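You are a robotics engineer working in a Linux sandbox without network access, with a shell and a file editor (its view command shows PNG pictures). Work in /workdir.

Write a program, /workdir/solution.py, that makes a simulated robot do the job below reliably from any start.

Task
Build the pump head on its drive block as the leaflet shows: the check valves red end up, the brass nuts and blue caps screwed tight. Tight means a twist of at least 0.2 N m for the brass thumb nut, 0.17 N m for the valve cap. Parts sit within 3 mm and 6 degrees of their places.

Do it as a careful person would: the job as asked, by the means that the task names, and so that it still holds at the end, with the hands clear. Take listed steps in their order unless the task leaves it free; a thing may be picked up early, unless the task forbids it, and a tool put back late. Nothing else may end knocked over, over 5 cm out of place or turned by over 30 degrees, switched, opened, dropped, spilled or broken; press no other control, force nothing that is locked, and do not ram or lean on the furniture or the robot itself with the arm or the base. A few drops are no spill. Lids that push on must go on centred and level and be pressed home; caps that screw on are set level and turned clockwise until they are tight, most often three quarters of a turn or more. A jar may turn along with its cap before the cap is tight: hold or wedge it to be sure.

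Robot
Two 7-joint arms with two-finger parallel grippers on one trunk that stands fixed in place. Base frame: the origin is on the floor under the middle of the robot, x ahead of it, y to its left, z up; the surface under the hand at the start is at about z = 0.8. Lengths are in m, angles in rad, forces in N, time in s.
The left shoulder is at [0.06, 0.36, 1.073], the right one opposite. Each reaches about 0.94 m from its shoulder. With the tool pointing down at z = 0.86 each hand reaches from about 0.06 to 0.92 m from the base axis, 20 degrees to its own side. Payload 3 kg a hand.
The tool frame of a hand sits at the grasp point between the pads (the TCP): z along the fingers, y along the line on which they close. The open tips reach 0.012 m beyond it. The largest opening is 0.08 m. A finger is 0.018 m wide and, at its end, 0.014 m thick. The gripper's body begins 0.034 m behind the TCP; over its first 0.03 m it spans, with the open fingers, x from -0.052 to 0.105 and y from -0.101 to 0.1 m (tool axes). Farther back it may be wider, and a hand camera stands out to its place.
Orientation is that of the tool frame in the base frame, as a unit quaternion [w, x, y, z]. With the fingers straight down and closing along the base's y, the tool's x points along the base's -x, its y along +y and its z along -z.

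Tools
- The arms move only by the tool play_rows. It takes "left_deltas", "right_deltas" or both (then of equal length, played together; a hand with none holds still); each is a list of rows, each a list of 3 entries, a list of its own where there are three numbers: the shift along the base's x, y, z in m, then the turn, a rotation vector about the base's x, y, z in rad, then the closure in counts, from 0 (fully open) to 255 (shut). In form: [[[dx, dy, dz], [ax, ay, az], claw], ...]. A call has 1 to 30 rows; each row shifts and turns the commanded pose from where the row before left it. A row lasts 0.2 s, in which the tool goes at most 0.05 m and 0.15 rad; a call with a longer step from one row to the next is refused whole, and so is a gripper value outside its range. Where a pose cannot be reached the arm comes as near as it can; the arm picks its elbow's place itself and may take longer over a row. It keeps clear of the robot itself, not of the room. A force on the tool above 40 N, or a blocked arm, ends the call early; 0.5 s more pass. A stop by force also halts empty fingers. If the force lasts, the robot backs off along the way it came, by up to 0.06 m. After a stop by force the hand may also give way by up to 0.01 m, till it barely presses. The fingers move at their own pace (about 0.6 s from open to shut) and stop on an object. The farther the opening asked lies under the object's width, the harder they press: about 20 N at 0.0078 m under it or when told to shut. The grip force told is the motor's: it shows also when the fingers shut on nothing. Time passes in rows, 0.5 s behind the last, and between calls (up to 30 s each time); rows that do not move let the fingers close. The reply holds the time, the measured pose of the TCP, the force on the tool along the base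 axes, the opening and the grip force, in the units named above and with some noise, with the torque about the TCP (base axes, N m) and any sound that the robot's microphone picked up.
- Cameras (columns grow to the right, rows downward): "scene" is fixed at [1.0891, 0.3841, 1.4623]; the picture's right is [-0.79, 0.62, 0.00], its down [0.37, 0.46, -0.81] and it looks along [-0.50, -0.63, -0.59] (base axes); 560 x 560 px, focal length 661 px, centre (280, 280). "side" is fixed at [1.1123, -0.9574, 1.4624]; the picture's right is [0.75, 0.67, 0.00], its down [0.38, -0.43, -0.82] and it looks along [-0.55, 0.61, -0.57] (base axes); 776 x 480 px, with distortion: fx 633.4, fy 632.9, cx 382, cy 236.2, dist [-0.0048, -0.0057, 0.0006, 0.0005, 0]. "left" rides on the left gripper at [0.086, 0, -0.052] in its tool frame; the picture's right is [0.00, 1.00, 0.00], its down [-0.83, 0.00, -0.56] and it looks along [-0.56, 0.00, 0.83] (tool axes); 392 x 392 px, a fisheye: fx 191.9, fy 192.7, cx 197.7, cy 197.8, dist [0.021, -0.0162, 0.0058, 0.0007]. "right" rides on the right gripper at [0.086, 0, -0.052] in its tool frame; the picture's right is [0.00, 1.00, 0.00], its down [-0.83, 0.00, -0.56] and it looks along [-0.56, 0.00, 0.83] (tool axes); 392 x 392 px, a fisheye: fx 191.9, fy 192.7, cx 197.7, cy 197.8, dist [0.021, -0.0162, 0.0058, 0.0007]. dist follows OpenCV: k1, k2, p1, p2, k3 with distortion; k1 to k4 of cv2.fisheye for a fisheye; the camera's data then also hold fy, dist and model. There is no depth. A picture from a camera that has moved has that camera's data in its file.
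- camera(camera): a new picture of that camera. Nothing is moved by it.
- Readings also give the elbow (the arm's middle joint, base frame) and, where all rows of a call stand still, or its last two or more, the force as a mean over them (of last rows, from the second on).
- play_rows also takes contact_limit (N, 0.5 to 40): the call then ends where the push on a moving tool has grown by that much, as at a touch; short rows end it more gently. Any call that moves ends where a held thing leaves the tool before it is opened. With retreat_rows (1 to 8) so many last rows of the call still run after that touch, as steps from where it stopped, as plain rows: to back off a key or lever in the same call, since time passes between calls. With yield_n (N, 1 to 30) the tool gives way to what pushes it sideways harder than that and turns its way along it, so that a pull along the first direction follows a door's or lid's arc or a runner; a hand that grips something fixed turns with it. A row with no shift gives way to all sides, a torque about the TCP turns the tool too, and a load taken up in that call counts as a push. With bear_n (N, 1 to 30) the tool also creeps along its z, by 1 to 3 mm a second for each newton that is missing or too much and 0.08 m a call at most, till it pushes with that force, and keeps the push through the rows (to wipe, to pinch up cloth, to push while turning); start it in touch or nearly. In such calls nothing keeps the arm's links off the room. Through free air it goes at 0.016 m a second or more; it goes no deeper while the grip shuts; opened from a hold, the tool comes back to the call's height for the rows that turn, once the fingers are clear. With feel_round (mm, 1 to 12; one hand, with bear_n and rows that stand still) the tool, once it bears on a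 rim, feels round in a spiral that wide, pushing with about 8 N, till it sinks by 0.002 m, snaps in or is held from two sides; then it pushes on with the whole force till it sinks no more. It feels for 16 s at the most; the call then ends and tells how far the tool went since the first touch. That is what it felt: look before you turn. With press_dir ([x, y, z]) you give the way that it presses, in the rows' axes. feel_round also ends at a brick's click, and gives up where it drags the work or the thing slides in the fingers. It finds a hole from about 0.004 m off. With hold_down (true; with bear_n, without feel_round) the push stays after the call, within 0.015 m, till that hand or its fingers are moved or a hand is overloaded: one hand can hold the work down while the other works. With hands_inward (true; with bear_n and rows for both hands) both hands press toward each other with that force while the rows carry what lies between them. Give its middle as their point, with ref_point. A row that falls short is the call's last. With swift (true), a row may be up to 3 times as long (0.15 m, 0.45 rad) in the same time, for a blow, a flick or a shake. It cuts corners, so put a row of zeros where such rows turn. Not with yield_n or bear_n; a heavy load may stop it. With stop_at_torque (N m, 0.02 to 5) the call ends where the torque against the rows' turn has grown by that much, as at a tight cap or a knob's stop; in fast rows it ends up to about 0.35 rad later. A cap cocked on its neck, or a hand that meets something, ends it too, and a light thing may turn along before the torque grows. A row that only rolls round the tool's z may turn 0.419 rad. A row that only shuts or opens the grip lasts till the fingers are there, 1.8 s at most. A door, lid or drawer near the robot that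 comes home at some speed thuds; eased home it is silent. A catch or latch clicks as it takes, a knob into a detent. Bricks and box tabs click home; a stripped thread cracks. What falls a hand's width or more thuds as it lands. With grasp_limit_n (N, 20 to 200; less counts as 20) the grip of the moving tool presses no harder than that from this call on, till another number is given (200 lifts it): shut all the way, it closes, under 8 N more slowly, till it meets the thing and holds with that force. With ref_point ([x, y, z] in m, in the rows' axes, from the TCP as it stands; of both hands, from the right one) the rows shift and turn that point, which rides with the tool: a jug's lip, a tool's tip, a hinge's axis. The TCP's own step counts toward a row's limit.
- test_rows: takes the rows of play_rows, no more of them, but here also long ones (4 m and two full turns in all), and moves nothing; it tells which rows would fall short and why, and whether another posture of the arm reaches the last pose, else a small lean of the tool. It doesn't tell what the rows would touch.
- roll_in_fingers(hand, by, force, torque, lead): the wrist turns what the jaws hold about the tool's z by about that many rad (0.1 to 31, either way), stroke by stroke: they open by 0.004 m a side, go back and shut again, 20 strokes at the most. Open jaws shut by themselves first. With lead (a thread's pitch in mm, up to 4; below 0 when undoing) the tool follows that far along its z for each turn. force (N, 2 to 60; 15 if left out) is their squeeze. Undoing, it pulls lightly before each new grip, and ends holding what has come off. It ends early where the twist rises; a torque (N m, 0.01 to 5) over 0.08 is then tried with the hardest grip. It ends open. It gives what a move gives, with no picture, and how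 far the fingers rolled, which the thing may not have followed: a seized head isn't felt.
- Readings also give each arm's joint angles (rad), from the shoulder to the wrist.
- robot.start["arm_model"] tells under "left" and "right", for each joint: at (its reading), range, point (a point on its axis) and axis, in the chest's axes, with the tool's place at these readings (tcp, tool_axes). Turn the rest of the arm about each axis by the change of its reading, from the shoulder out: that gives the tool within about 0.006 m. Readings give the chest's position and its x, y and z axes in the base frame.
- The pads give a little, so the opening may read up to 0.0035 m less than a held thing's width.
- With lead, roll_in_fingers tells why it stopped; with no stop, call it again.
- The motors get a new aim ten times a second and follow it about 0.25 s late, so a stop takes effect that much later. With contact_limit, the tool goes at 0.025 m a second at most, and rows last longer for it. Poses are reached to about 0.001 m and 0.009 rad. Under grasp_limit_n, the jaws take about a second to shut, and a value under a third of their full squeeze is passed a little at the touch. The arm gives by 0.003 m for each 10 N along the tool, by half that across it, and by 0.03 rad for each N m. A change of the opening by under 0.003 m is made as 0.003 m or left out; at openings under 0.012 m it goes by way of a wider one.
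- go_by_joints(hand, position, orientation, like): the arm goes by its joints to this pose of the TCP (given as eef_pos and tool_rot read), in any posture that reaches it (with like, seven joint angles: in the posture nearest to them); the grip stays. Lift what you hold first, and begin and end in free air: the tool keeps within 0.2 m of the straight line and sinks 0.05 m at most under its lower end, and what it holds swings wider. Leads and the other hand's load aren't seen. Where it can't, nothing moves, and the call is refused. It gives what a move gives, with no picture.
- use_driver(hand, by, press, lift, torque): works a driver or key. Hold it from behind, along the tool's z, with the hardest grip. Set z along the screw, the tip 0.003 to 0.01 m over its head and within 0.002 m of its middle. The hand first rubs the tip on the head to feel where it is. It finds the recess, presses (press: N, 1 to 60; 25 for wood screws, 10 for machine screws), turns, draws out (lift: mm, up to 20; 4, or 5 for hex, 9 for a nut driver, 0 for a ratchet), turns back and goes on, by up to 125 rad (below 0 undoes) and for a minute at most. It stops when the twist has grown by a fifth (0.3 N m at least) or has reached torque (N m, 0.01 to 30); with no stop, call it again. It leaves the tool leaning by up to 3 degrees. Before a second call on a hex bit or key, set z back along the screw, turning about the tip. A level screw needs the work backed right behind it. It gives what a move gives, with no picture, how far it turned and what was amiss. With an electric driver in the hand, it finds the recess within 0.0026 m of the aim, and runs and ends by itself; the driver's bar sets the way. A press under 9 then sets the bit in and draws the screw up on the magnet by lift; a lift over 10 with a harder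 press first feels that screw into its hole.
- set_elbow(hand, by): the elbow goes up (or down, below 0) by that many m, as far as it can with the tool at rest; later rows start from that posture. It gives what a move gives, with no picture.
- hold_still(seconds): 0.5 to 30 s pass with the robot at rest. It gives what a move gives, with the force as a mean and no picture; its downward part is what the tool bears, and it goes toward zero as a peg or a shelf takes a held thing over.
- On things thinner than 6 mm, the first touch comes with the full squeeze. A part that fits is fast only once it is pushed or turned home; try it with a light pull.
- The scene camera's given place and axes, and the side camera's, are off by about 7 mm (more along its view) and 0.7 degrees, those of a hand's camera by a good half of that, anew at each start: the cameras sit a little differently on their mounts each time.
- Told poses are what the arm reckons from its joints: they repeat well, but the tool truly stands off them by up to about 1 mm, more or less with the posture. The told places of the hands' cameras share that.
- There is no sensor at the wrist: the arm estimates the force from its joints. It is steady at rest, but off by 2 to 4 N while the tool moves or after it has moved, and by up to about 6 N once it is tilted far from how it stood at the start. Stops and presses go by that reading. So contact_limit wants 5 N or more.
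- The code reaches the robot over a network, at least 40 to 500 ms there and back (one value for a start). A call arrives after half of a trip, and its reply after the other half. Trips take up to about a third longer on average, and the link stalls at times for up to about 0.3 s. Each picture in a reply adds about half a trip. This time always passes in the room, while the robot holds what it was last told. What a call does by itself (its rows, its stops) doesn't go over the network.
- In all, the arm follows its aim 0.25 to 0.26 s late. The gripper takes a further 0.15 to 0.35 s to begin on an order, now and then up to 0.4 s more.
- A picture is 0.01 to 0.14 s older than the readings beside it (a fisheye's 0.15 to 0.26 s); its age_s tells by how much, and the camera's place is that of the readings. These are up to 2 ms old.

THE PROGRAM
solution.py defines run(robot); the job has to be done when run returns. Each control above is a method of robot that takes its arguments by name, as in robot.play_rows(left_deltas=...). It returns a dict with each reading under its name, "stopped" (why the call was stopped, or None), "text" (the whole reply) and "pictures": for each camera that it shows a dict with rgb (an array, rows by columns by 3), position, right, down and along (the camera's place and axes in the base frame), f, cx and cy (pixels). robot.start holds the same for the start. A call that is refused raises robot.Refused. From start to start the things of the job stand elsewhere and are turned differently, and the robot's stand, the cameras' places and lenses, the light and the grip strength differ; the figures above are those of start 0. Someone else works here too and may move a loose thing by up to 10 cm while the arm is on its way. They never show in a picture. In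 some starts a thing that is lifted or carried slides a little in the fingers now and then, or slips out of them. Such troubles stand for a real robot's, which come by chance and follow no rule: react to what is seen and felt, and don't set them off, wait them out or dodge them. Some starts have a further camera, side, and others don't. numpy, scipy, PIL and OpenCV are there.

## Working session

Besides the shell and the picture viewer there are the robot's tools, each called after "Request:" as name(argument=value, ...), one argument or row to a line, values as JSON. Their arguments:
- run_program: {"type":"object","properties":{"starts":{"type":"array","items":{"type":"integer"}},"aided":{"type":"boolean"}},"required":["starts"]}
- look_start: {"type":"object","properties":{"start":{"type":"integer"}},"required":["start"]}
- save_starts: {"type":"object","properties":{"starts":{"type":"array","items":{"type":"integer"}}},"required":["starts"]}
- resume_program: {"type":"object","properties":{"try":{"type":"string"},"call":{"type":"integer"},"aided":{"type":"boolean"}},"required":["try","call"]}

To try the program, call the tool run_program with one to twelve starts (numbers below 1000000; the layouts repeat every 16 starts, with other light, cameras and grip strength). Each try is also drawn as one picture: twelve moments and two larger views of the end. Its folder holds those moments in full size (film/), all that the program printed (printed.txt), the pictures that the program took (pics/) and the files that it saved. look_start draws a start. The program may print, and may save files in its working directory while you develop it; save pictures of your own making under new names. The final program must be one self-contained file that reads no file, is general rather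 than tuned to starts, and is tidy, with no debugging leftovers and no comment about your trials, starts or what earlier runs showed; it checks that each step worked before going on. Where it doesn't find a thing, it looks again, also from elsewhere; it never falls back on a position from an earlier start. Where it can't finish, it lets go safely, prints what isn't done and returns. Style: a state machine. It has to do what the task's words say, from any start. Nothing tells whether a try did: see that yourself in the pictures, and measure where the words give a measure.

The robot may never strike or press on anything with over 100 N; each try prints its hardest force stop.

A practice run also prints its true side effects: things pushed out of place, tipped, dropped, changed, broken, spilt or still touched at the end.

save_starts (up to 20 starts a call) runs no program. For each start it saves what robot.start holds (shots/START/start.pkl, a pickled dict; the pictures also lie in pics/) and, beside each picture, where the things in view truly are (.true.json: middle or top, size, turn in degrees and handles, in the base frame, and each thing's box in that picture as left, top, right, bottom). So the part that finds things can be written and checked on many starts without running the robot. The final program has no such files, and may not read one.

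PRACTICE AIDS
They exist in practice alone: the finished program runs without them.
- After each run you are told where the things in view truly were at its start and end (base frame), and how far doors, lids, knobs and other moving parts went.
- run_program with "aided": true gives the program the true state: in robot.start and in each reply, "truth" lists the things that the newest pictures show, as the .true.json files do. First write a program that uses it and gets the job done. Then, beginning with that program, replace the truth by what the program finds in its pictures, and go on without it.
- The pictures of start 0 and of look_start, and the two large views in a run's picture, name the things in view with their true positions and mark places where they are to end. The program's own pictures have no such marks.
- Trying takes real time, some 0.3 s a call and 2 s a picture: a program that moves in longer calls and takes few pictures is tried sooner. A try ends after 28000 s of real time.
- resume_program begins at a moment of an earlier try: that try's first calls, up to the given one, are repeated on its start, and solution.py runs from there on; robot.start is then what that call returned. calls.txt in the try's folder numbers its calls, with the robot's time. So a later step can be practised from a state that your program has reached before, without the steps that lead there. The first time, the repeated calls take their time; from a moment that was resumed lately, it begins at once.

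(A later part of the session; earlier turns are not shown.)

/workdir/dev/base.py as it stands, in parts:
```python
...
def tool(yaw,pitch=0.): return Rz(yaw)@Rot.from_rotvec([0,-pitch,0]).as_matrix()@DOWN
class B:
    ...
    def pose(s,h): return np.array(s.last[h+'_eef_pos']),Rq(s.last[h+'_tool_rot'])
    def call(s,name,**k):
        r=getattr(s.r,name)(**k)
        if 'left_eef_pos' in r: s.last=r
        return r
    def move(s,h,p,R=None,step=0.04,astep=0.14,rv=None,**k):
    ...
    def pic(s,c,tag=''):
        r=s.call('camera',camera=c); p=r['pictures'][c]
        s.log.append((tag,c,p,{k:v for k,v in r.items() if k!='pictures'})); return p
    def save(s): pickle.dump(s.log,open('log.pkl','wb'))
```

View /workdir/v/a.png

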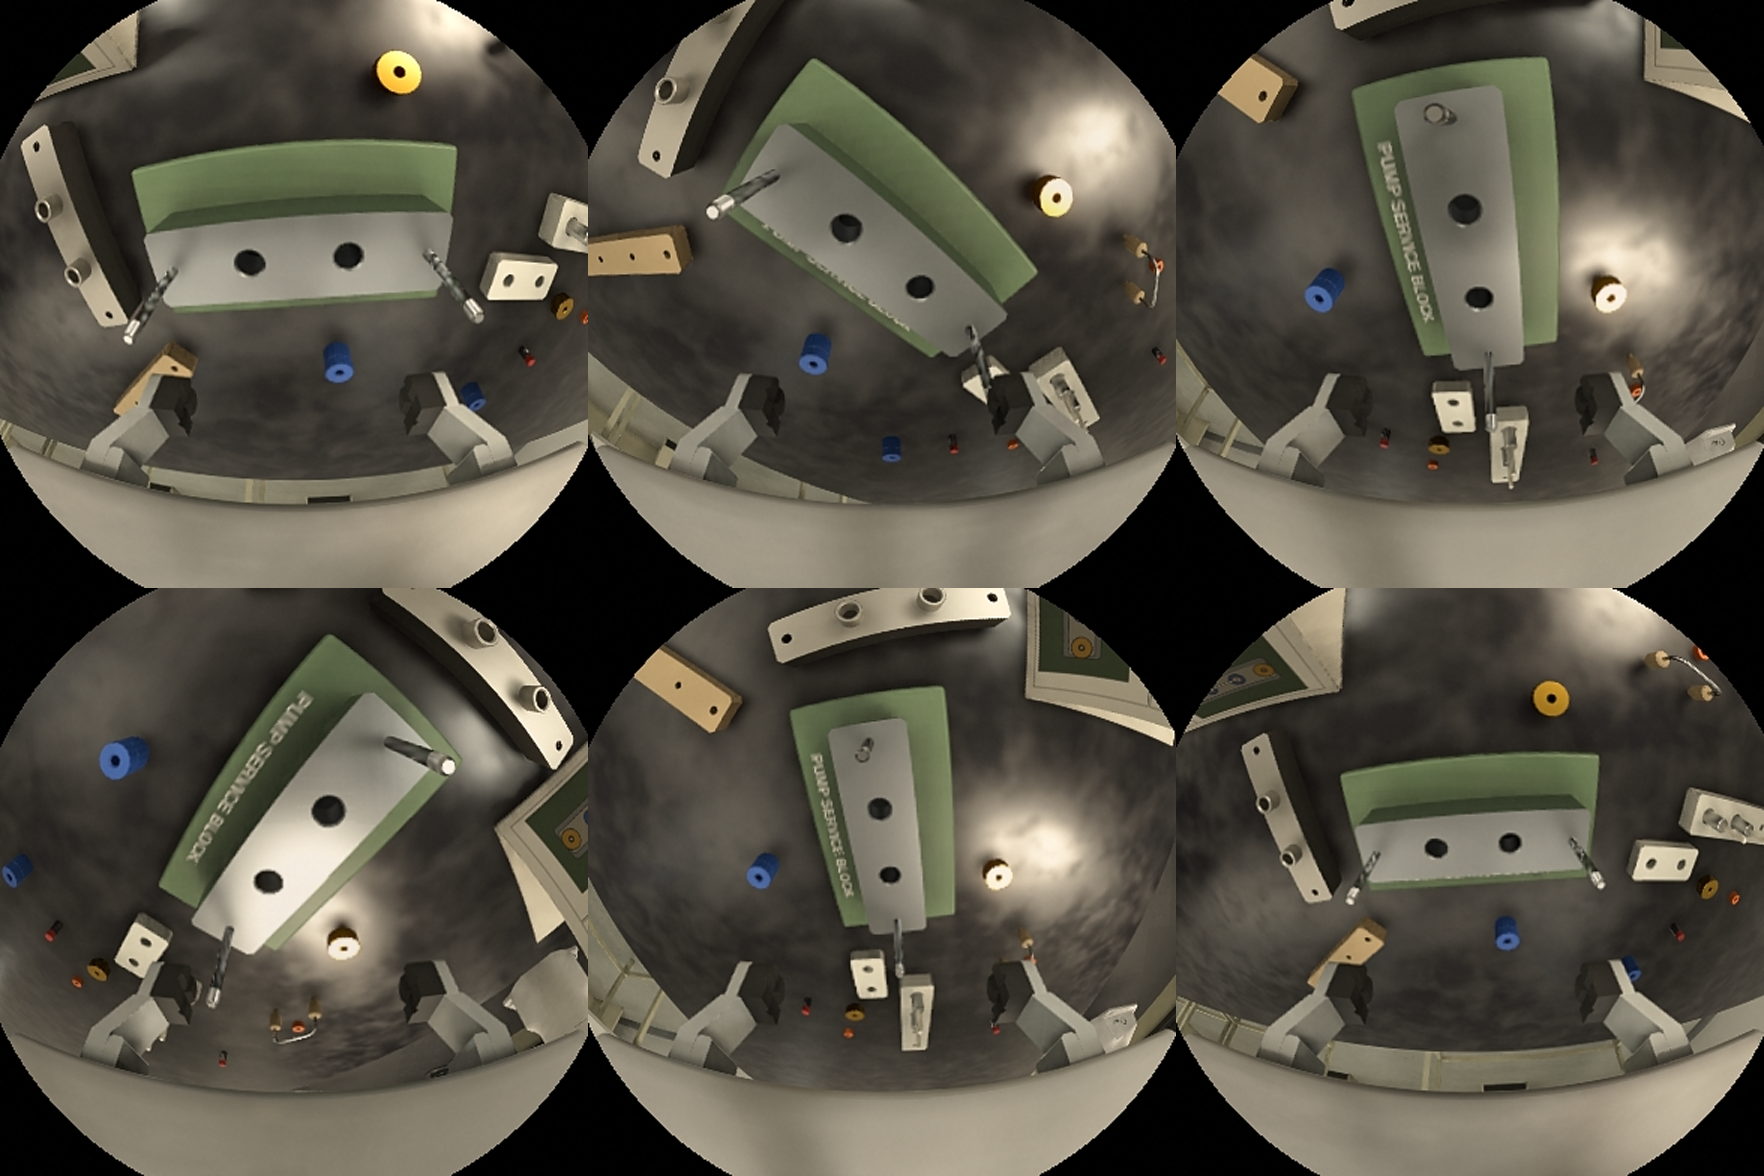

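View /workdir/v/b.png

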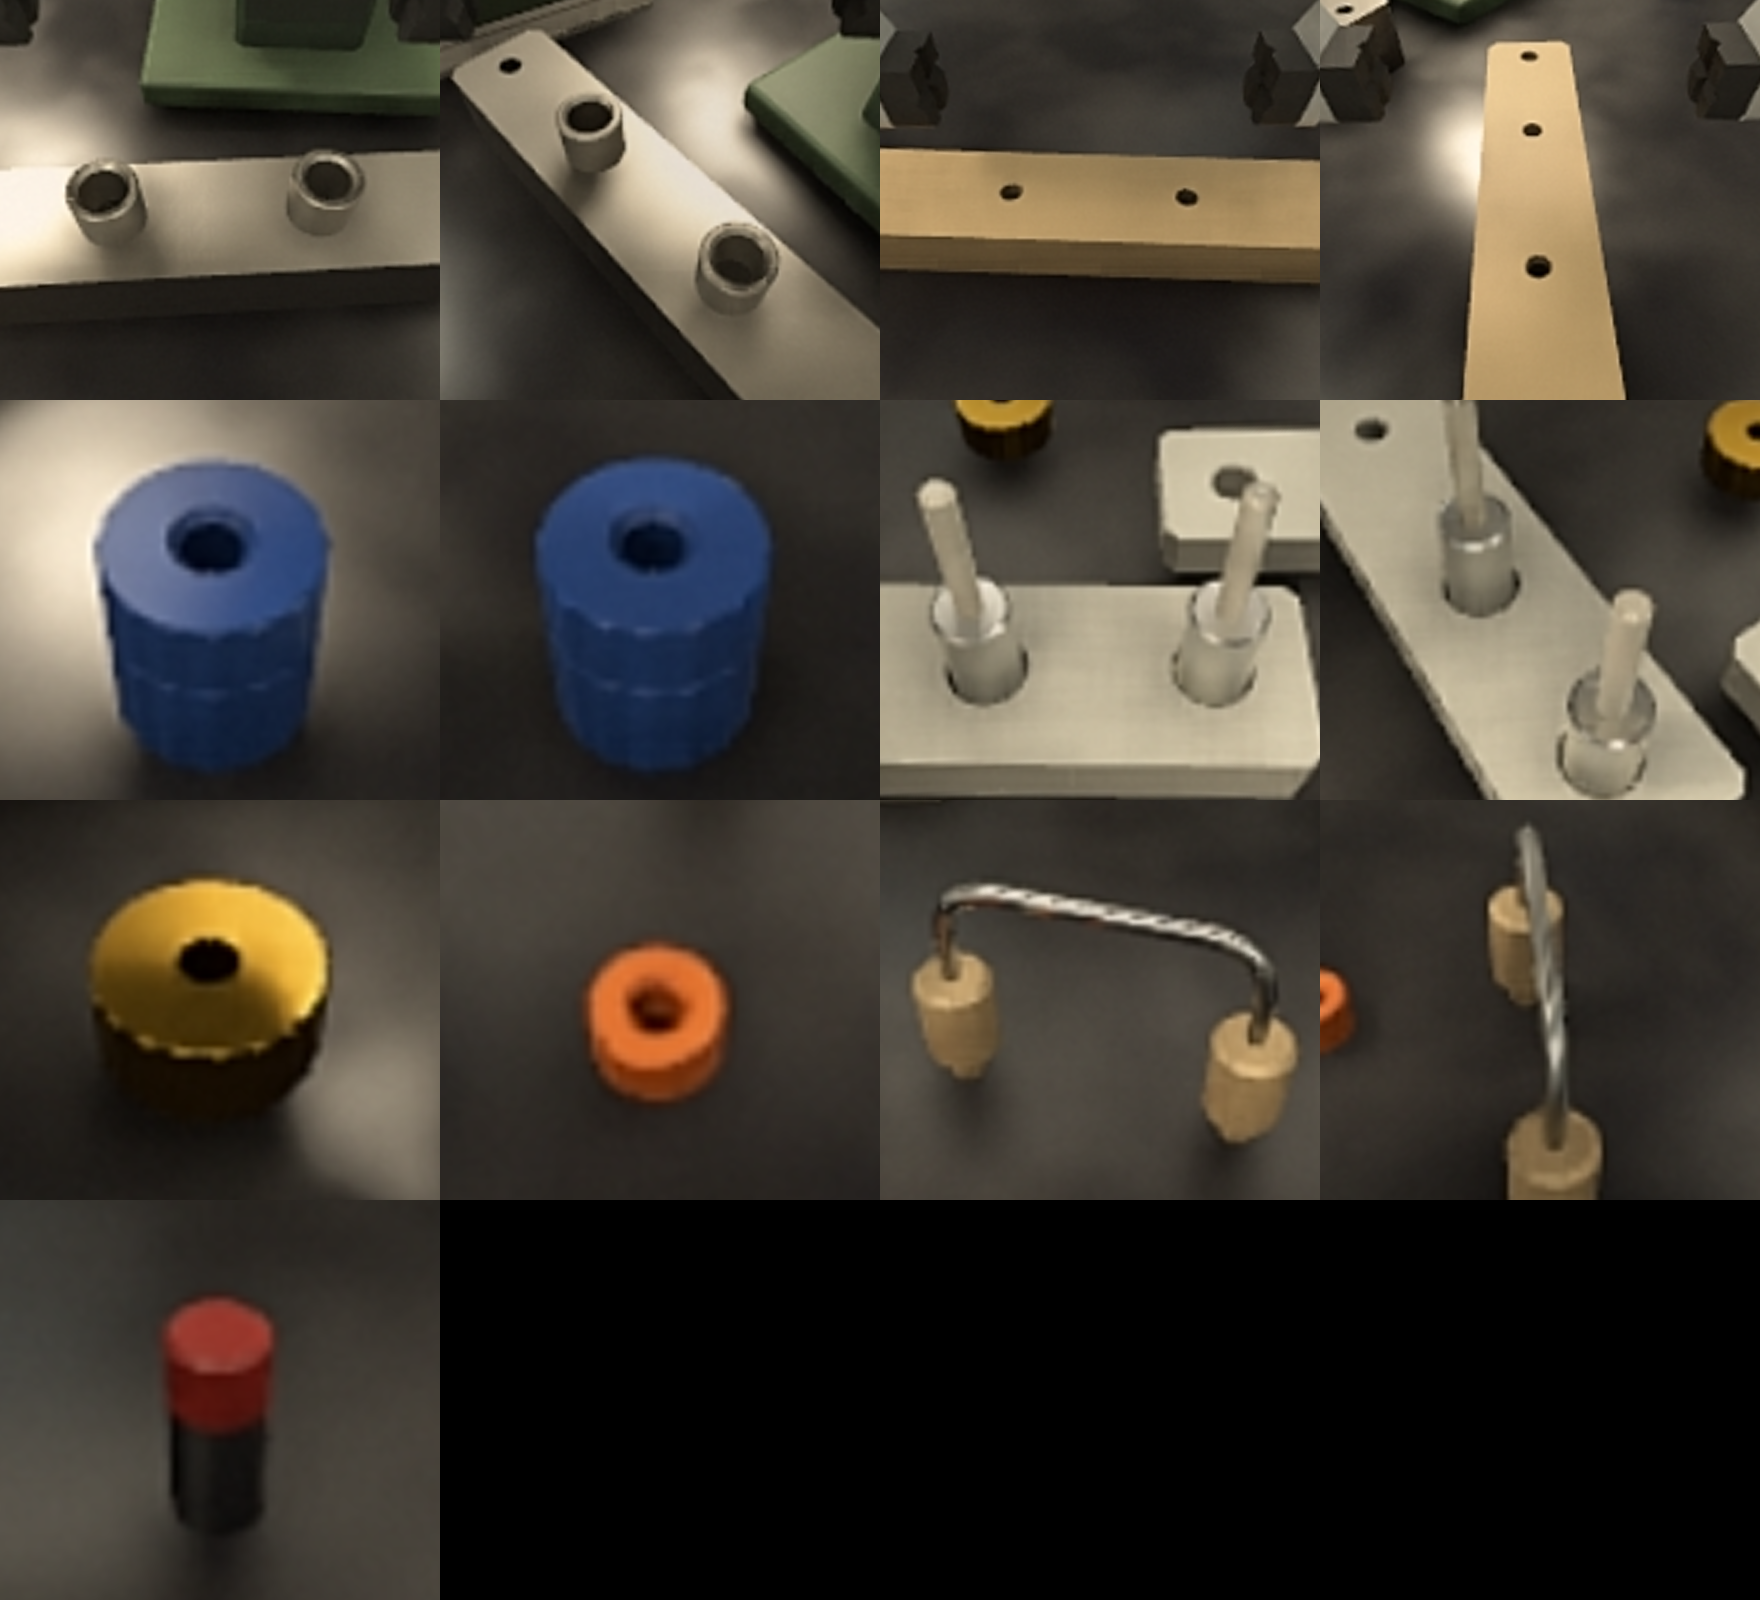

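```bash
cd /workdir; cat > dev/m0.py <<'EOF'
"""dev only: dimension fitting"""
import numpy as np, cv2, pickle, math
from scipy.spatial.transform import Rotation as Rot
from scipy.ndimage import map_coordinates
np.set_printoptions(precision=4,suppress=True,linewidth=170)
def Rz(a): return Rot.from_rotvec([0,0,a]).as_matrix()
class Cam:
    def __init__(s,p):
        s.p=p; s.pos0=np.array(p['position']); u,_,v=np.linalg.svd(np.array([p['right'],p['down'],p['along']])); s.R0=u@v
        s.img=cv2.GaussianBlur(p['rgb'].astype(np.float32),(0,0),0.6); s.set(np.zeros(6))
    def set(s,c):
        s.pos=s.pos0+s.R0.T@c[:3]; s.R=Rot.from_rotvec(c[3:]).as_matrix()@s.R0
    def proj(s,P):
        Q=(P-s.pos)@s.R.T; p=s.p
        r=np.hypot(Q[...,0],Q[...,1])+1e-12; t=np.arctan2(r,Q[...,2]); k=p['dist']; t2=t*t
        d=t*(1+t2*(k[0]+t2*(k[1]+t2*(k[2]+t2*k[3]))))/r
        return np.stack([p['f']*Q[...,0]*d+p['cx'],p['fy']*Q[...,1]*d+p['cy']],-1)
    def samp(s,uv):
        return np.stack([map_coordinates(s.img[...,c],[uv[...,1],uv[...,0]],order=3,mode='nearest') for c in range(3)],-1)
def circ(x,y,z,r,n=24):
    a=np.arange(n)*2*np.pi/n
    return np.c_[x+r*np.cos(a),y+r*np.sin(a),np.full(n,z)],np.c_[-np.sin(a),np.cos(a),0*a]
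def line(a,b,n):
    a=np.array(a,float);b=np.array(b,float);t=(np.arange(n)+.5)/n
    return a+t[:,None]*(b-a),np.tile((b-a)/np.linalg.norm(b-a),(n,1))
def rect(hx,hy,z,m=0.006,nx=30,ny=8):
    return cat([line((-hx+m,-hy,z),(hx-m,-hy,z),nx),line((hx,-hy+m,z),(hx,hy-m,z),ny),line((hx-m,hy,z),(-hx+m,hy,z),nx),line((-hx,hy-m,z),(-hx,-hy+m,z),ny)])
def sil(x,y,z0,z1,r,eye,n=8):
    d=eye[:2]-np.array([x,y]);D=np.linalg.norm(d);a=math.atan2(d[1],d[0]);b=math.acos(min(.99,r/D))
    return cat([line((x+r*math.cos(a+b),y+r*math.sin(a+b),z0),(x+r*math.cos(a+b),y+r*math.sin(a+b),z1),n),line((x+r*math.cos(a-b),y+r*math.sin(a-b),z1),(x+r*math.cos(a-b),y+r*math.sin(a-b),z0),n)])
def arc(x,y,z,r,eye,near=True,n=9,span=1.0):
    d=eye[:2]-np.array([x,y]);a=math.atan2(d[1],d[0])+(0 if near else np.pi)+np.linspace(-span,span,n)
    return np.c_[x+r*np.cos(a),y+r*np.sin(a),np.full(n,z)],np.c_[-np.sin(a),np.cos(a),0*a]
def cat(L): return np.vstack([l[0] for l in L]),np.vstack([l[1] for l in L])
def fit(cams,build,par,free,corr,freecam=False,ranges=(8,8,6,5,4,3,2,2,2,1.5,1.5)):
    par=dict(par); corr=np.array(corr,float)
    def pts(c,par,corr):
        c.set(corr); R=Rz(par['yaw']); o=np.array([par['x'],par['y'],0.8+par.get('z',0)])
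        P,T=build(par,R.T@(c.pos-o)); P=P@R.T+o; return c.proj(P),c.proj(P+1e-4*T@R.T)
    for rg in ranges:
        J=[];r=[];W=[]
        for c in cams:
            uv,uv2=pts(c,par,corr); t=uv2-uv; t/=np.linalg.norm(t,axis=1)[:,None]; n=np.c_[t[:,1],-t[:,0]]
            o=np.arange(-rg-.5,rg+.51,.25); S=c.samp(uv[:,None]+o[None,:,None]*n[:,None])
            g=np.linalg.norm(S[:,2:]-S[:,:-2],axis=2)*2; o=o[1:-1]
            k=np.clip(np.argmax(g*np.exp(-.5*(o/(rg*1.2))**2),1),1,len(o)-2); i=np.arange(len(k))
            for _ in range(4): k=np.clip(k+np.argmax(np.c_[g[i,k-1],g[i,k],g[i,k+1]],1)-1,1,len(o)-2)
            a,b,cc=g[i,k-1],g[i,k],g[i,k+1]; d=o[k]+.25*np.clip(.5*(a-cc)/(a-2*b+cc-1e-9),-1,1)
            ok=(b>=a)&(b>=cc)&(b>8)&(np.hypot(uv[:,0]-197,uv[:,1]-197)<195)&(uv[:,1]<290)&(uv.min(1)>5)&(uv.max(1)<386)
            cols=[]
            for f in free:
                q=dict(par); q[f]+=1e-5; cols.append(((pts(c,q,corr)[0]-uv)*n).sum(1)/1e-5)
            if freecam:
                for j in range(6):
                    q=corr.copy(); q[j]+=1e-5; cols.append(((pts(c,par,q)[0]-uv)*n).sum(1)/1e-5)
            c.set(corr); c.last=(uv,uv+d[:,None]*n,ok)
            J.append(np.array(cols).T[ok]); r.append(d[ok])
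        J=np.vstack(J); r=np.concatenate(r); x=np.zeros(J.shape[1])
        for _ in range(6):
            e=r-J@x; w=1/(1+(e/(0.25*rg))**2); H=J.T@(J*w[:,None])+np.eye(len(x))*1e3; x=np.linalg.solve(H,J.T@(w*r))
        for f,v in zip(free,x): par[f]+=v
        if freecam: corr+=x[-6:]
    e=r-J@x; sd=np.sqrt(np.diag(np.linalg.inv(H)))*0.4
    print('n',len(r),'med',np.median(abs(e)).round(3),' '.join('%s=%.2f(%.2f)'%(f,par[f]*1e3,s*1e3) for f,s in zip(free,sd)),'corr',corr*1e3,sd[-6:]*1e3 if freecam else '')
    return par,corr
def draw(c,sc=4,pad=12):
    uv,m,ok=c.last; lo=np.maximum(uv.min(0)-pad,0).astype(int); hi=np.minimum(uv.max(0)+pad,391).astype(int)
    im=cv2.resize(np.ascontiguousarray(c.p['rgb'][lo[1]:hi[1],lo[0]:hi[0],::-1]),None,fx=sc,fy=sc,interpolation=cv2.INTER_CUBIC)
    for p in uv: cv2.circle(im,tuple(((p-lo+.5)*sc-.5).round().astype(int)),1,(0,0,255),-1)
    return im
def mosaic(ims,W=1800):
    out=np.zeros((4000,W,3),np.uint8);x=y=h=0
    for im in ims:
        im=im[:,:W]
        if x+im.shape[1]>W: x=0;y+=h;h=0
        out[y:y+im.shape[0],x:x+im.shape[1]]=im; x+=im.shape[1];h=max(h,im.shape[0])
    return out[:y+h]
EOF
cat > dev/f1.py <<'EOF'
from m0 import *
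L=pickle.load(open('/workdir/runs/003_start0/log.pkl','rb'))
C=lambda t:[Cam(l[2]) for l in L if l[0]==t]
cams=C('block')
def block(p,eye):
    E=[rect(p['hx'],p['hy'],p['h']),rect(p['bx'],p['by'],p['bh'])]
    for s in(-1,1): E+=[circ(s*p['a'],0,p['h'],p['r']),sil(s*p['b'],0,p['h']+.004,p['h']+.04,p['sr'],eye),sil(s*p['b'],0,p['st']-.007,p['st']-.001,p['sr2'],eye,3),arc(s*p['b'],0,p['st'],p['sr2'],eye,False,5)]
    return cat(E)
par=dict(x=.619,y=-.279,yaw=math.radians(94),hx=.08,hy=.023,h=.045,bx=.1,by=.055,bh=.01,a=.025,r=.008,b=.065,sr=.003,sr2=.0033,st=.105)
p,corr=fit(cams,block,par,['x','y','yaw','hx','hy','h','a','r','b','bh'],np.zeros(6),True)
p,corr=fit(cams,block,p,['x','y','yaw','hx','hy','h','a','r','b','bh','bx','by','sr','sr2'],corr,True,ranges=(3,3,2,2,1.5,1.5))
cv2.imwrite('/workdir/v/a.png',mosaic([draw(c,3) for c in cams[:4]]))
pickle.dump(corr,open('/workdir/dev/corr0.pkl','wb'))
EOF
cd dev; python3 f1.py
```

```text
n 1423 med 0.27 x=617.92(0.02) y=-278.81(0.03) yaw=1651.50(2.15) hx=80.25(0.08) hy=23.15(0.03) h=50.98(0.12) a=25.14(0.05) r=7.76(0.03) b=68.11(0.07) bh=12.65(0.14) corr [-0.853   3.4366 -2.3278 -6.1917 -6.5094  3.1026] [0.1365 0.1038 0.124  0.6175 1.041  1.8935]
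n 1436 med 0.258 x=617.89(0.02) y=-278.77(0.03) yaw=1652.68(2.10) hx=79.87(0.19) hy=23.04(0.06) h=50.50(0.17) a=25.02(0.07) r=7.73(0.03) b=67.75(0.16) bh=12.40(0.29) bx=99.72(0.24) by=54.68(0.13) sr=2.82(0.03) sr2=2.67(0.04) corr [-0.8044  3.1399 -1.1574 -6.687  -6.7951  4.7489] [0.1307 0.0945 0.2611 0.6047 1.0121 1.8408]
```

View /workdir/v/a.png

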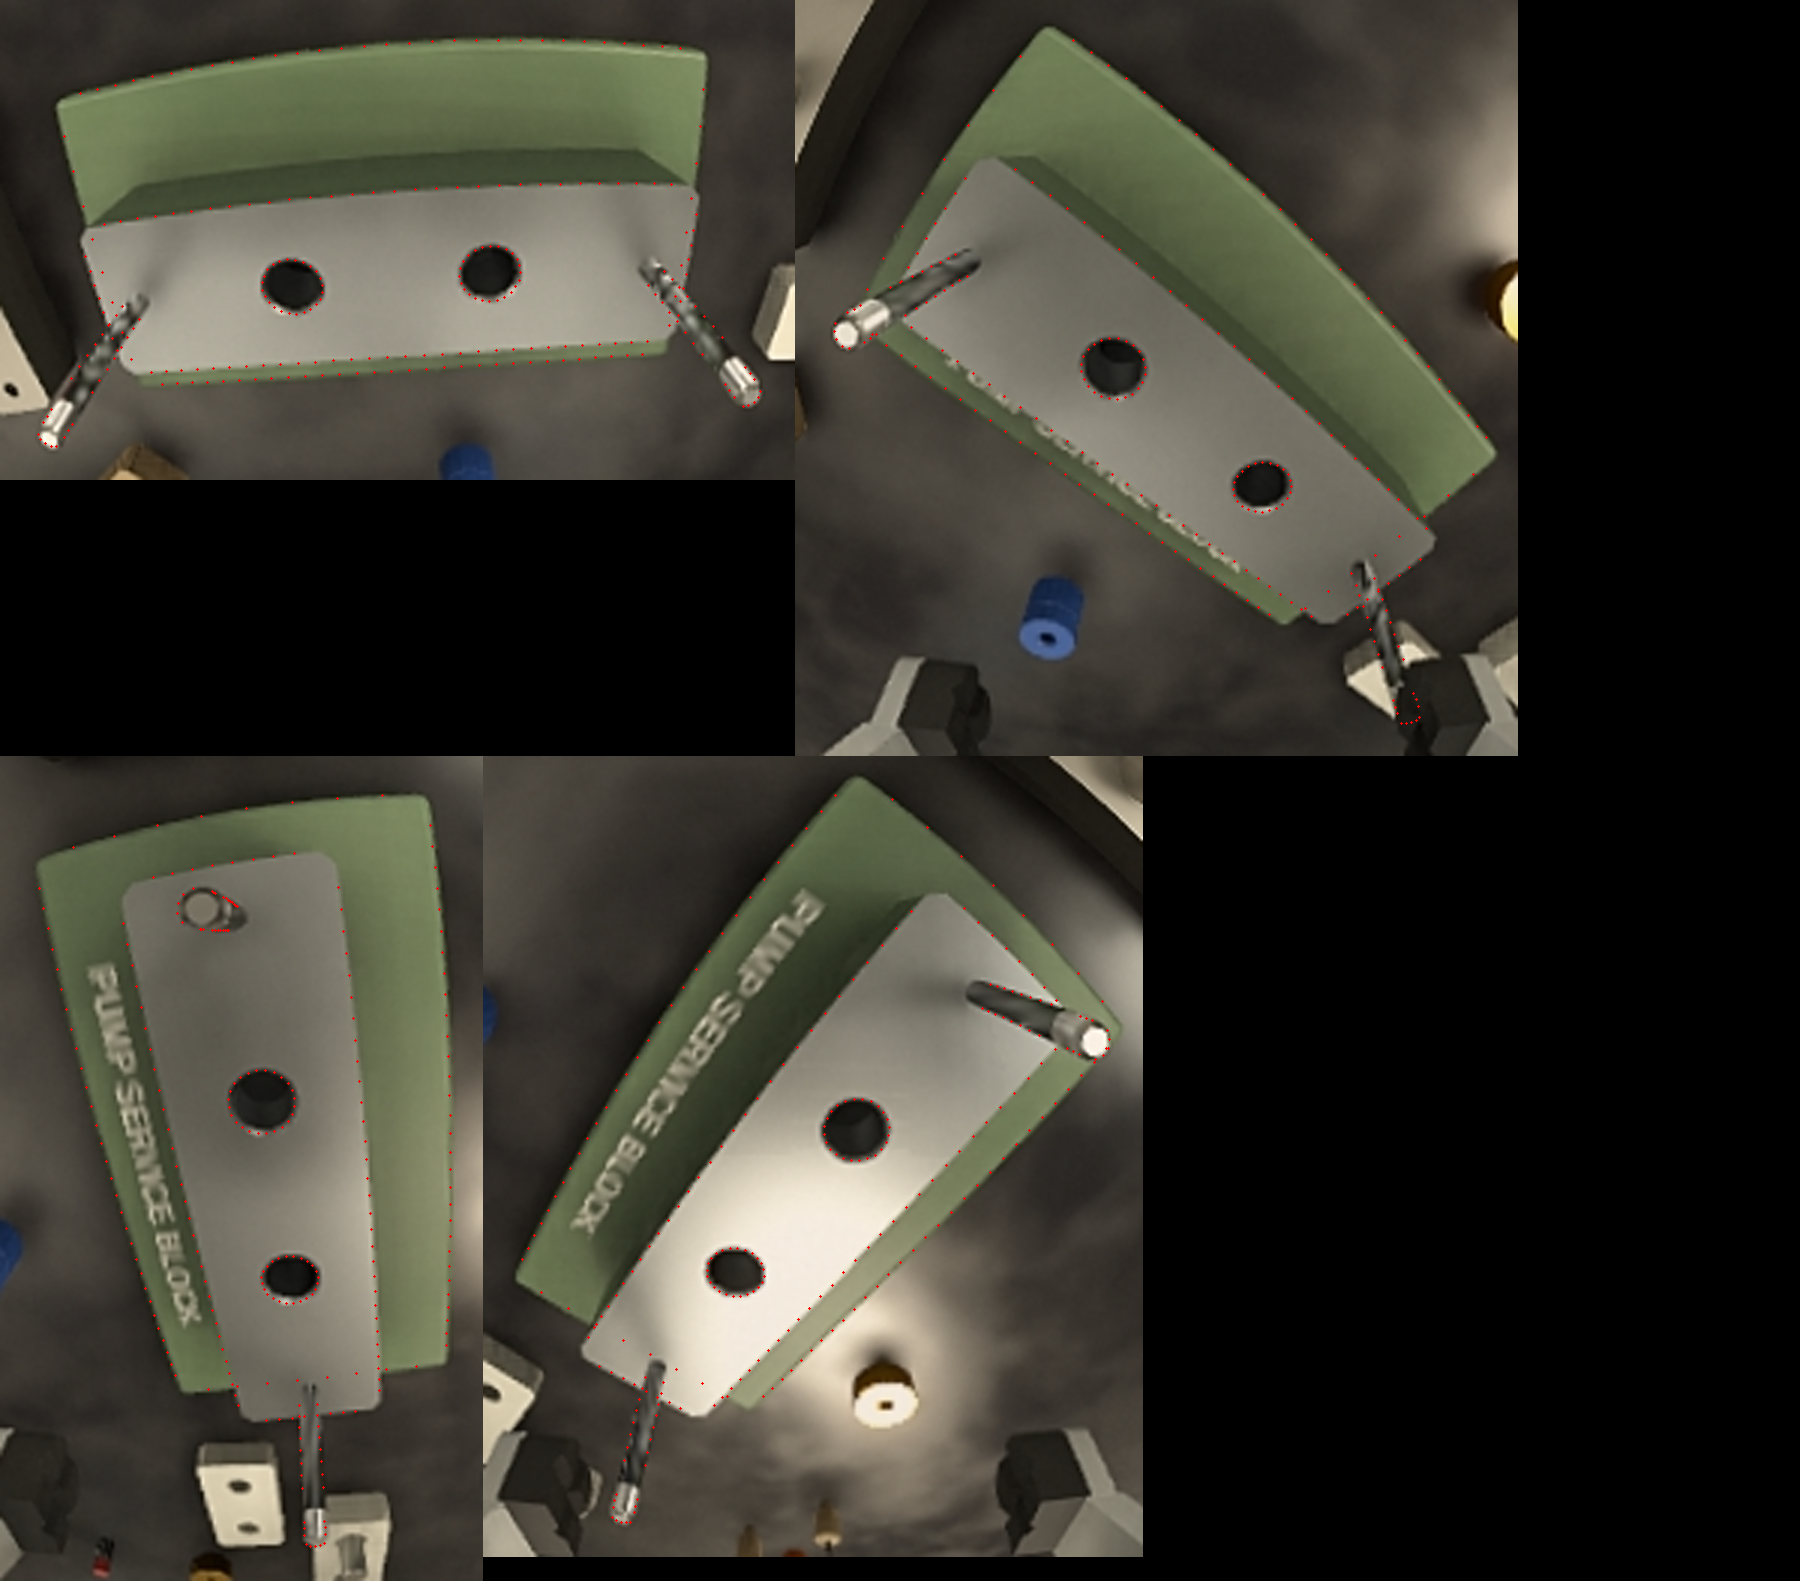

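```bash
cd /workdir/dev; cat > f2.py <<'EOF'
from m0 import *
L=pickle.load(open('/workdir/runs/003_start0/log.pkl','rb'))
C=lambda t:[Cam(l[2]) for l in L if l[0] in t]
corr=pickle.load(open('corr0.pkl','rb')); ims=[]
R=(5,4,3,2,2,1.5,1.5,1.5)
def go(tags,b,par,free,sc=4,show=1):
    cams=C(tags); print(tags[0]); p,_=fit(cams,b,par,free.split(),corr,False,R); ims.extend(draw(c,sc,6) for c in cams[:show]); return p
def head(p,e):
    E=[rect(p['hx'],p['hy'],p['h'])]
    for s in(-1,1): E+=[circ(s*p['b'],0,p['h'],p['r'],12),circ(s*.025,0,.042,p['ri'],16),arc(s*.025,0,.042,p['ro'],e,False),arc(s*.025,0,p['h'],p['ro'],e,True)]
    return cat(E)
go(['head'],head,dict(x=.6035,y=-.436,yaw=.175,hx=.078,hy=.016,h=.03,b=.068,r=.0035,ri=.0055,ro=.008),'x y yaw hx hy h b r ri ro',3)
def plate(p,e):
    E=[rect(p['hx'],p['hy'],.018)]
    for s in(-1,1): E+=[circ(s*p['b'],0,.018,p['r'],12),circ(s*.025,0,.018,p['ri'],12)]
    return cat(E)
go(['plate'],plate,dict(x=.7845,y=-.438,yaw=-.8,hx=.078,hy=.016,b=.068,r=.0035,ri=.003),'x y yaw hx hy b r ri',3)
def cap(p,e): return cat([arc(0,0,.026,p['r'],e,False,15,1.4),circ(0,0,.026,p['ri'],12),sil(0,0,.002,.024,p['r2'],e),arc(0,0,p['z0'],p['r2'],e)])
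go(['cap'],cap,dict(x=.7305,y=-.246,yaw=0,r=.0115,r2=.0115,ri=.004,z0=0.),'x y r r2 ri z0',6)
def nut(p,e): return cat([circ(0,0,.017,p['r']),circ(0,0,p['zh'],p['ri'],12),sil(0,0,.008,.016,p['r'],e,4),arc(0,0,p['z0'],p['r'],e)])
go(['nut'],nut,dict(x=.6795,y=-.01,yaw=0,r=.013,ri=.003,z0=0.005,zh=.017),'x y r ri z0 zh',6)
def seal(p,e): return cat([circ(0,0,.009,p['r']),circ(0,0,.009,p['ri'],12),arc(0,0,p['z0'],p['r'],e)])
go(['seal'],seal,dict(x=.4465,y=-.086,yaw=0,r=.007,ri=.003,z0=0.0),'x y r ri z0',8)
def valve(p,e): return cat([arc(0,0,.024,p['r'],e,False,11,1.4),arc(0,0,p['z1'],p['r'],e),sil(0,0,.015,.023,p['r'],e,4),sil(0,0,.001,.012,p['r2'],e,4),arc(0,0,p['z0'],p['r2'],e)])
go(['valve'],valve,dict(x=.4635,y=.067,yaw=0,r=.005,r2=.005,z1=.014,z0=0.),'x y r r2 z1 z0',8)
def pist(p,e):
    E=[]
    for s in(-1,1): E+=[arc(s*p['a'],0,.072,p['rr'],e,False,5),sil(s*p['a'],0,.05,.07,p['rr'],e),circ(s*p['a'],0,p['h'],p['r']),sil(s*p['a'],0,.023,.036,p['r'],e),arc(s*p['a'],0,.02,p['rh'],e)]
    return cat(E)
go(['piston'],pist,dict(x=.5945,y=-.0365,yaw=1.553,a=.0225,rr=.0025,r=.007,h=.04,rh=.008),'x y yaw a rr r h rh',5,2)
def capil(p,e):
    E=[]
    for s in(-1,1): E+=[circ(s*p['a'],0,p['h'],p['r'],16),sil(s*p['a'],0,.012,.022,p['r'],e,5),arc(s*p['a'],0,p['z1'],p['r'],e,True,5,1.2),arc(s*p['a'],0,0,p['r0'],e,True,3,.6),sil(s*p['a'],0,.028,.038,p['t'],e,4)]
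    E+=[line((-.015,s*p['t'],p['zt']),(.015,s*p['t'],p['zt']),8) for s in(-1,1)]
    return cat(E)
go(['capil'],capil,dict(x=.4795,y=-.117,yaw=-1.867,a=.025,r=.0065,h=.025,z1=.01,r0=.003,t=.0016,zt=.045),'x y yaw a r h z1 r0 t zt',5,2)
im=L[14][2]['rgb'][235:320,55:150,::-1]; ims.append(cv2.resize(((im/255.)**.6*255).astype(np.uint8),None,fx=6,fy=6,interpolation=cv2.INTER_CUBIC))
cv2.imwrite('/workdir/v/a.png',mosaic(ims))
EOF
python3 f2.py
```

```text
head
n 313 med 0.312 x=603.35(0.04) y=-436.30(0.04) yaw=188.88(0.60) hx=77.87(0.09) hy=16.16(0.04) h=28.62(0.10) b=67.72(0.09) r=3.39(0.05) ri=5.21(0.05) ro=7.78(0.05) corr [-0.8044  3.1399 -1.1574 -6.687  -6.7951  4.7489] 
plate
n 248 med 0.224 x=783.72(0.03) y=-438.61(0.04) yaw=-793.42(0.57) hx=77.74(0.06) hy=16.08(0.03) b=67.68(0.07) r=3.39(0.04) ri=3.03(0.05) corr [-0.8044  3.1399 -1.1574 -6.687  -6.7951  4.7489] 
cap
n 103 med 0.255 x=730.64(0.04) y=-246.55(0.07) r=11.30(0.07) r2=11.25(0.05) ri=3.05(0.07) z0=1.81(0.22) corr [-0.8044  3.1399 -1.1574 -6.687  -6.7951  4.7489] 
nut
n 46 med 0.196 x=678.93(0.10) y=-10.93(0.07) r=12.82(0.06) ri=3.33(0.08) z0=5.75(0.50) zh=17.25(0.17) corr [-0.8044  3.1399 -1.1574 -6.687  -6.7951  4.7489] 
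seal
n 45 med 0.258 x=446.01(0.08) y=-85.68(0.07) r=6.84(0.07) ri=2.81(0.10) z0=9.36(0.43) corr [-0.8044  3.1399 -1.1574 -6.687  -6.7951  4.7489] 
valve
n 44 med 0.146 x=463.80(0.19) y=67.25(0.06) r=4.82(0.09) r2=4.79(0.10) z1=15.97(0.29) z0=0.99(0.31) corr [-0.8044  3.1399 -1.1574 -6.687  -6.7951  4.7489] 
piston
n 240 med 0.326 x=594.39(0.04) y=-36.92(0.04) yaw=1566.98(1.58) a=22.41(0.03) rr=2.58(0.03) r=6.76(0.04) h=43.64(0.14) rh=8.02(0.07) corr [-0.8044  3.1399 -1.1574 -6.687  -6.7951  4.7489] 
capil
n 182 med 0.207 x=479.79(0.05) y=-116.66(0.05) yaw=-1846.84(1.63) a=25.11(0.05) r=6.48(0.03) h=23.76(0.10) z1=8.23(0.21) r0=2.46(0.13) t=1.47(0.04) zt=45.11(0.10) corr [-0.8044  3.1399 -1.1574 -6.687  -6.7951  4.7489] 
```

View /workdir/v/a.png

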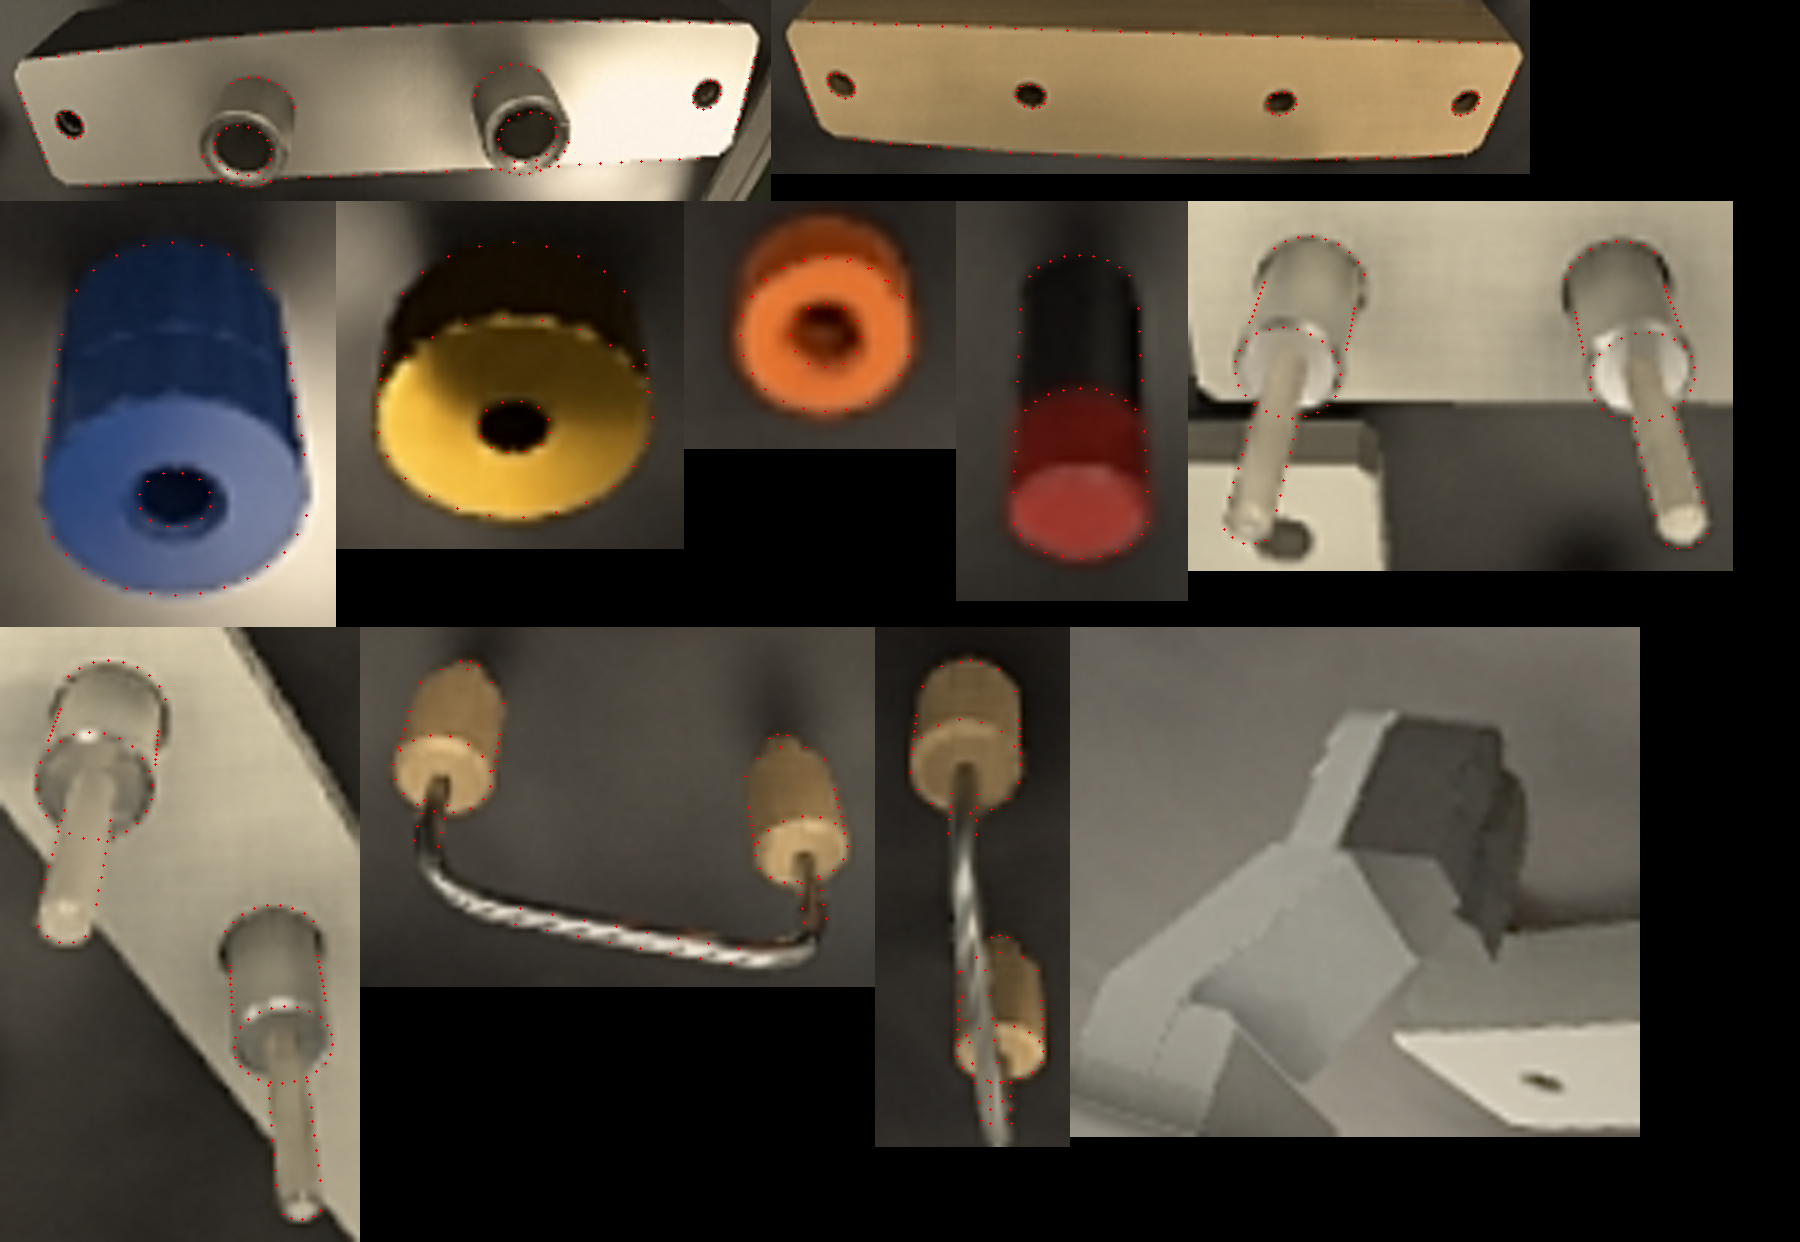

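```bash
cd /workdir; cat dev/base.py > solution.py; cat >> solution.py <<'EOF'
np.set_printoptions(precision=2,suppress=True)
def run(robot):
    b=B(robot); h='right'
    def err(p,R):
        p0,R0=b.pose(h); return (p0-p)*1e3, Rot.from_matrix(R0@R.T).as_rotvec()*1e3
    def tr(name,r): print('   truth',[(t['centre'],t['tilt']) for t in r['truth'] if t['name']==name])
    for p,yaw in (([0.7,-0.25,1.0],1.0),([0.75,-0.2,0.95],2.0),([0.731,-0.246,0.88],1.57)):
        R=tool(yaw); p=np.array(p)
        for i in range(4):
            r=b.move(h,p,R); print(r['time_s'],*err(p,R),r['right_force'])
        r=b.call('hold_still',seconds=1.0); print('hold',*err(p,R),r['right_force'])
    for i in range(6):
        r=b.call('play_rows',right_deltas=[[[0.0002,0,0],[0,0,0.001],0]]); print('step',*err(p,R))
    # grasp with offset along tool x (= -y base at yaw 1.57)
    b.claw[h]=140; p=np.array([0.7305,-0.2435,0.85]); b.move(h,p,R); b.move(h,p,R); r=b.pic(h,'pre'); print(b.last['right_grip_width']); tr('valve cap',b.last)
    p[2]=0.821; b.move(h,p,R); b.move(h,p,R); b.pic(h,'around')
    r=b.call('play_rows',right_deltas=[[[0,0,0],[0,0,0],255]]); b.claw[h]=255; print(r['text']); b.pic(h,'shut'); tr('valve cap',b.last)
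    b.move(h,p+[0,0,0.03],R); b.pic(h,'lifted'); tr('valve cap',b.last); print(b.last['right_eef_pos'],b.last['right_grip_width'],b.last['right_gripper_force'])
    r=b.move(h,p+[0,0,-0.01],R,contact_limit=6); print(r['text'])
    r=b.call('hold_still',seconds=0.5); print(r['right_eef_pos'],r['right_force'])
    r=b.call('play_rows',right_deltas=[[[0,0,0],[0,0,0],140]]); b.claw[h]=140; print(r['right_eef_pos'],r['right_grip_width'])
    b.move(h,p+[0,0,0.2],R); b.pic(h,'after'); tr('valve cap',b.last)
    # show the hand to the left camera
    b.move(h,[0.68,-0.15,1.0],tool(1.57)); b.move('left',[0.62,0.15,1.12]); 
    b.move('left',[0.66,0.13,1.1],tool(-1.57,0.9)); b.pic('left','hand')
    b.move(h,[0.68,-0.18,1.0],tool(0)); b.pic('left','hand')
    b.move('left',[0.62,0.3,1.15])
    # reach
    b.move(h,[0.75,-0.36,1.0],tool(1.57)); b.move(h,[0.75,-0.36,1.0],tool(3.14))
    for lean in (0,0.35,0.6,0.7,0.8):
        p0,R0=b.pose(h); R=tool(math.pi,-lean)
        rows=[[list(map(float,np.array([0.8,-0.36,0.82])-p0)),list(map(float,Rot.from_matrix(R@R0.T).as_rotvec())),0]]+[[[0.007,0,0],[0,0,0],0]]*28
        print(lean,robot.test_rows(right_deltas=rows)['text'][:700])
    b.save()
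EOF
```

```text
(no output)
```

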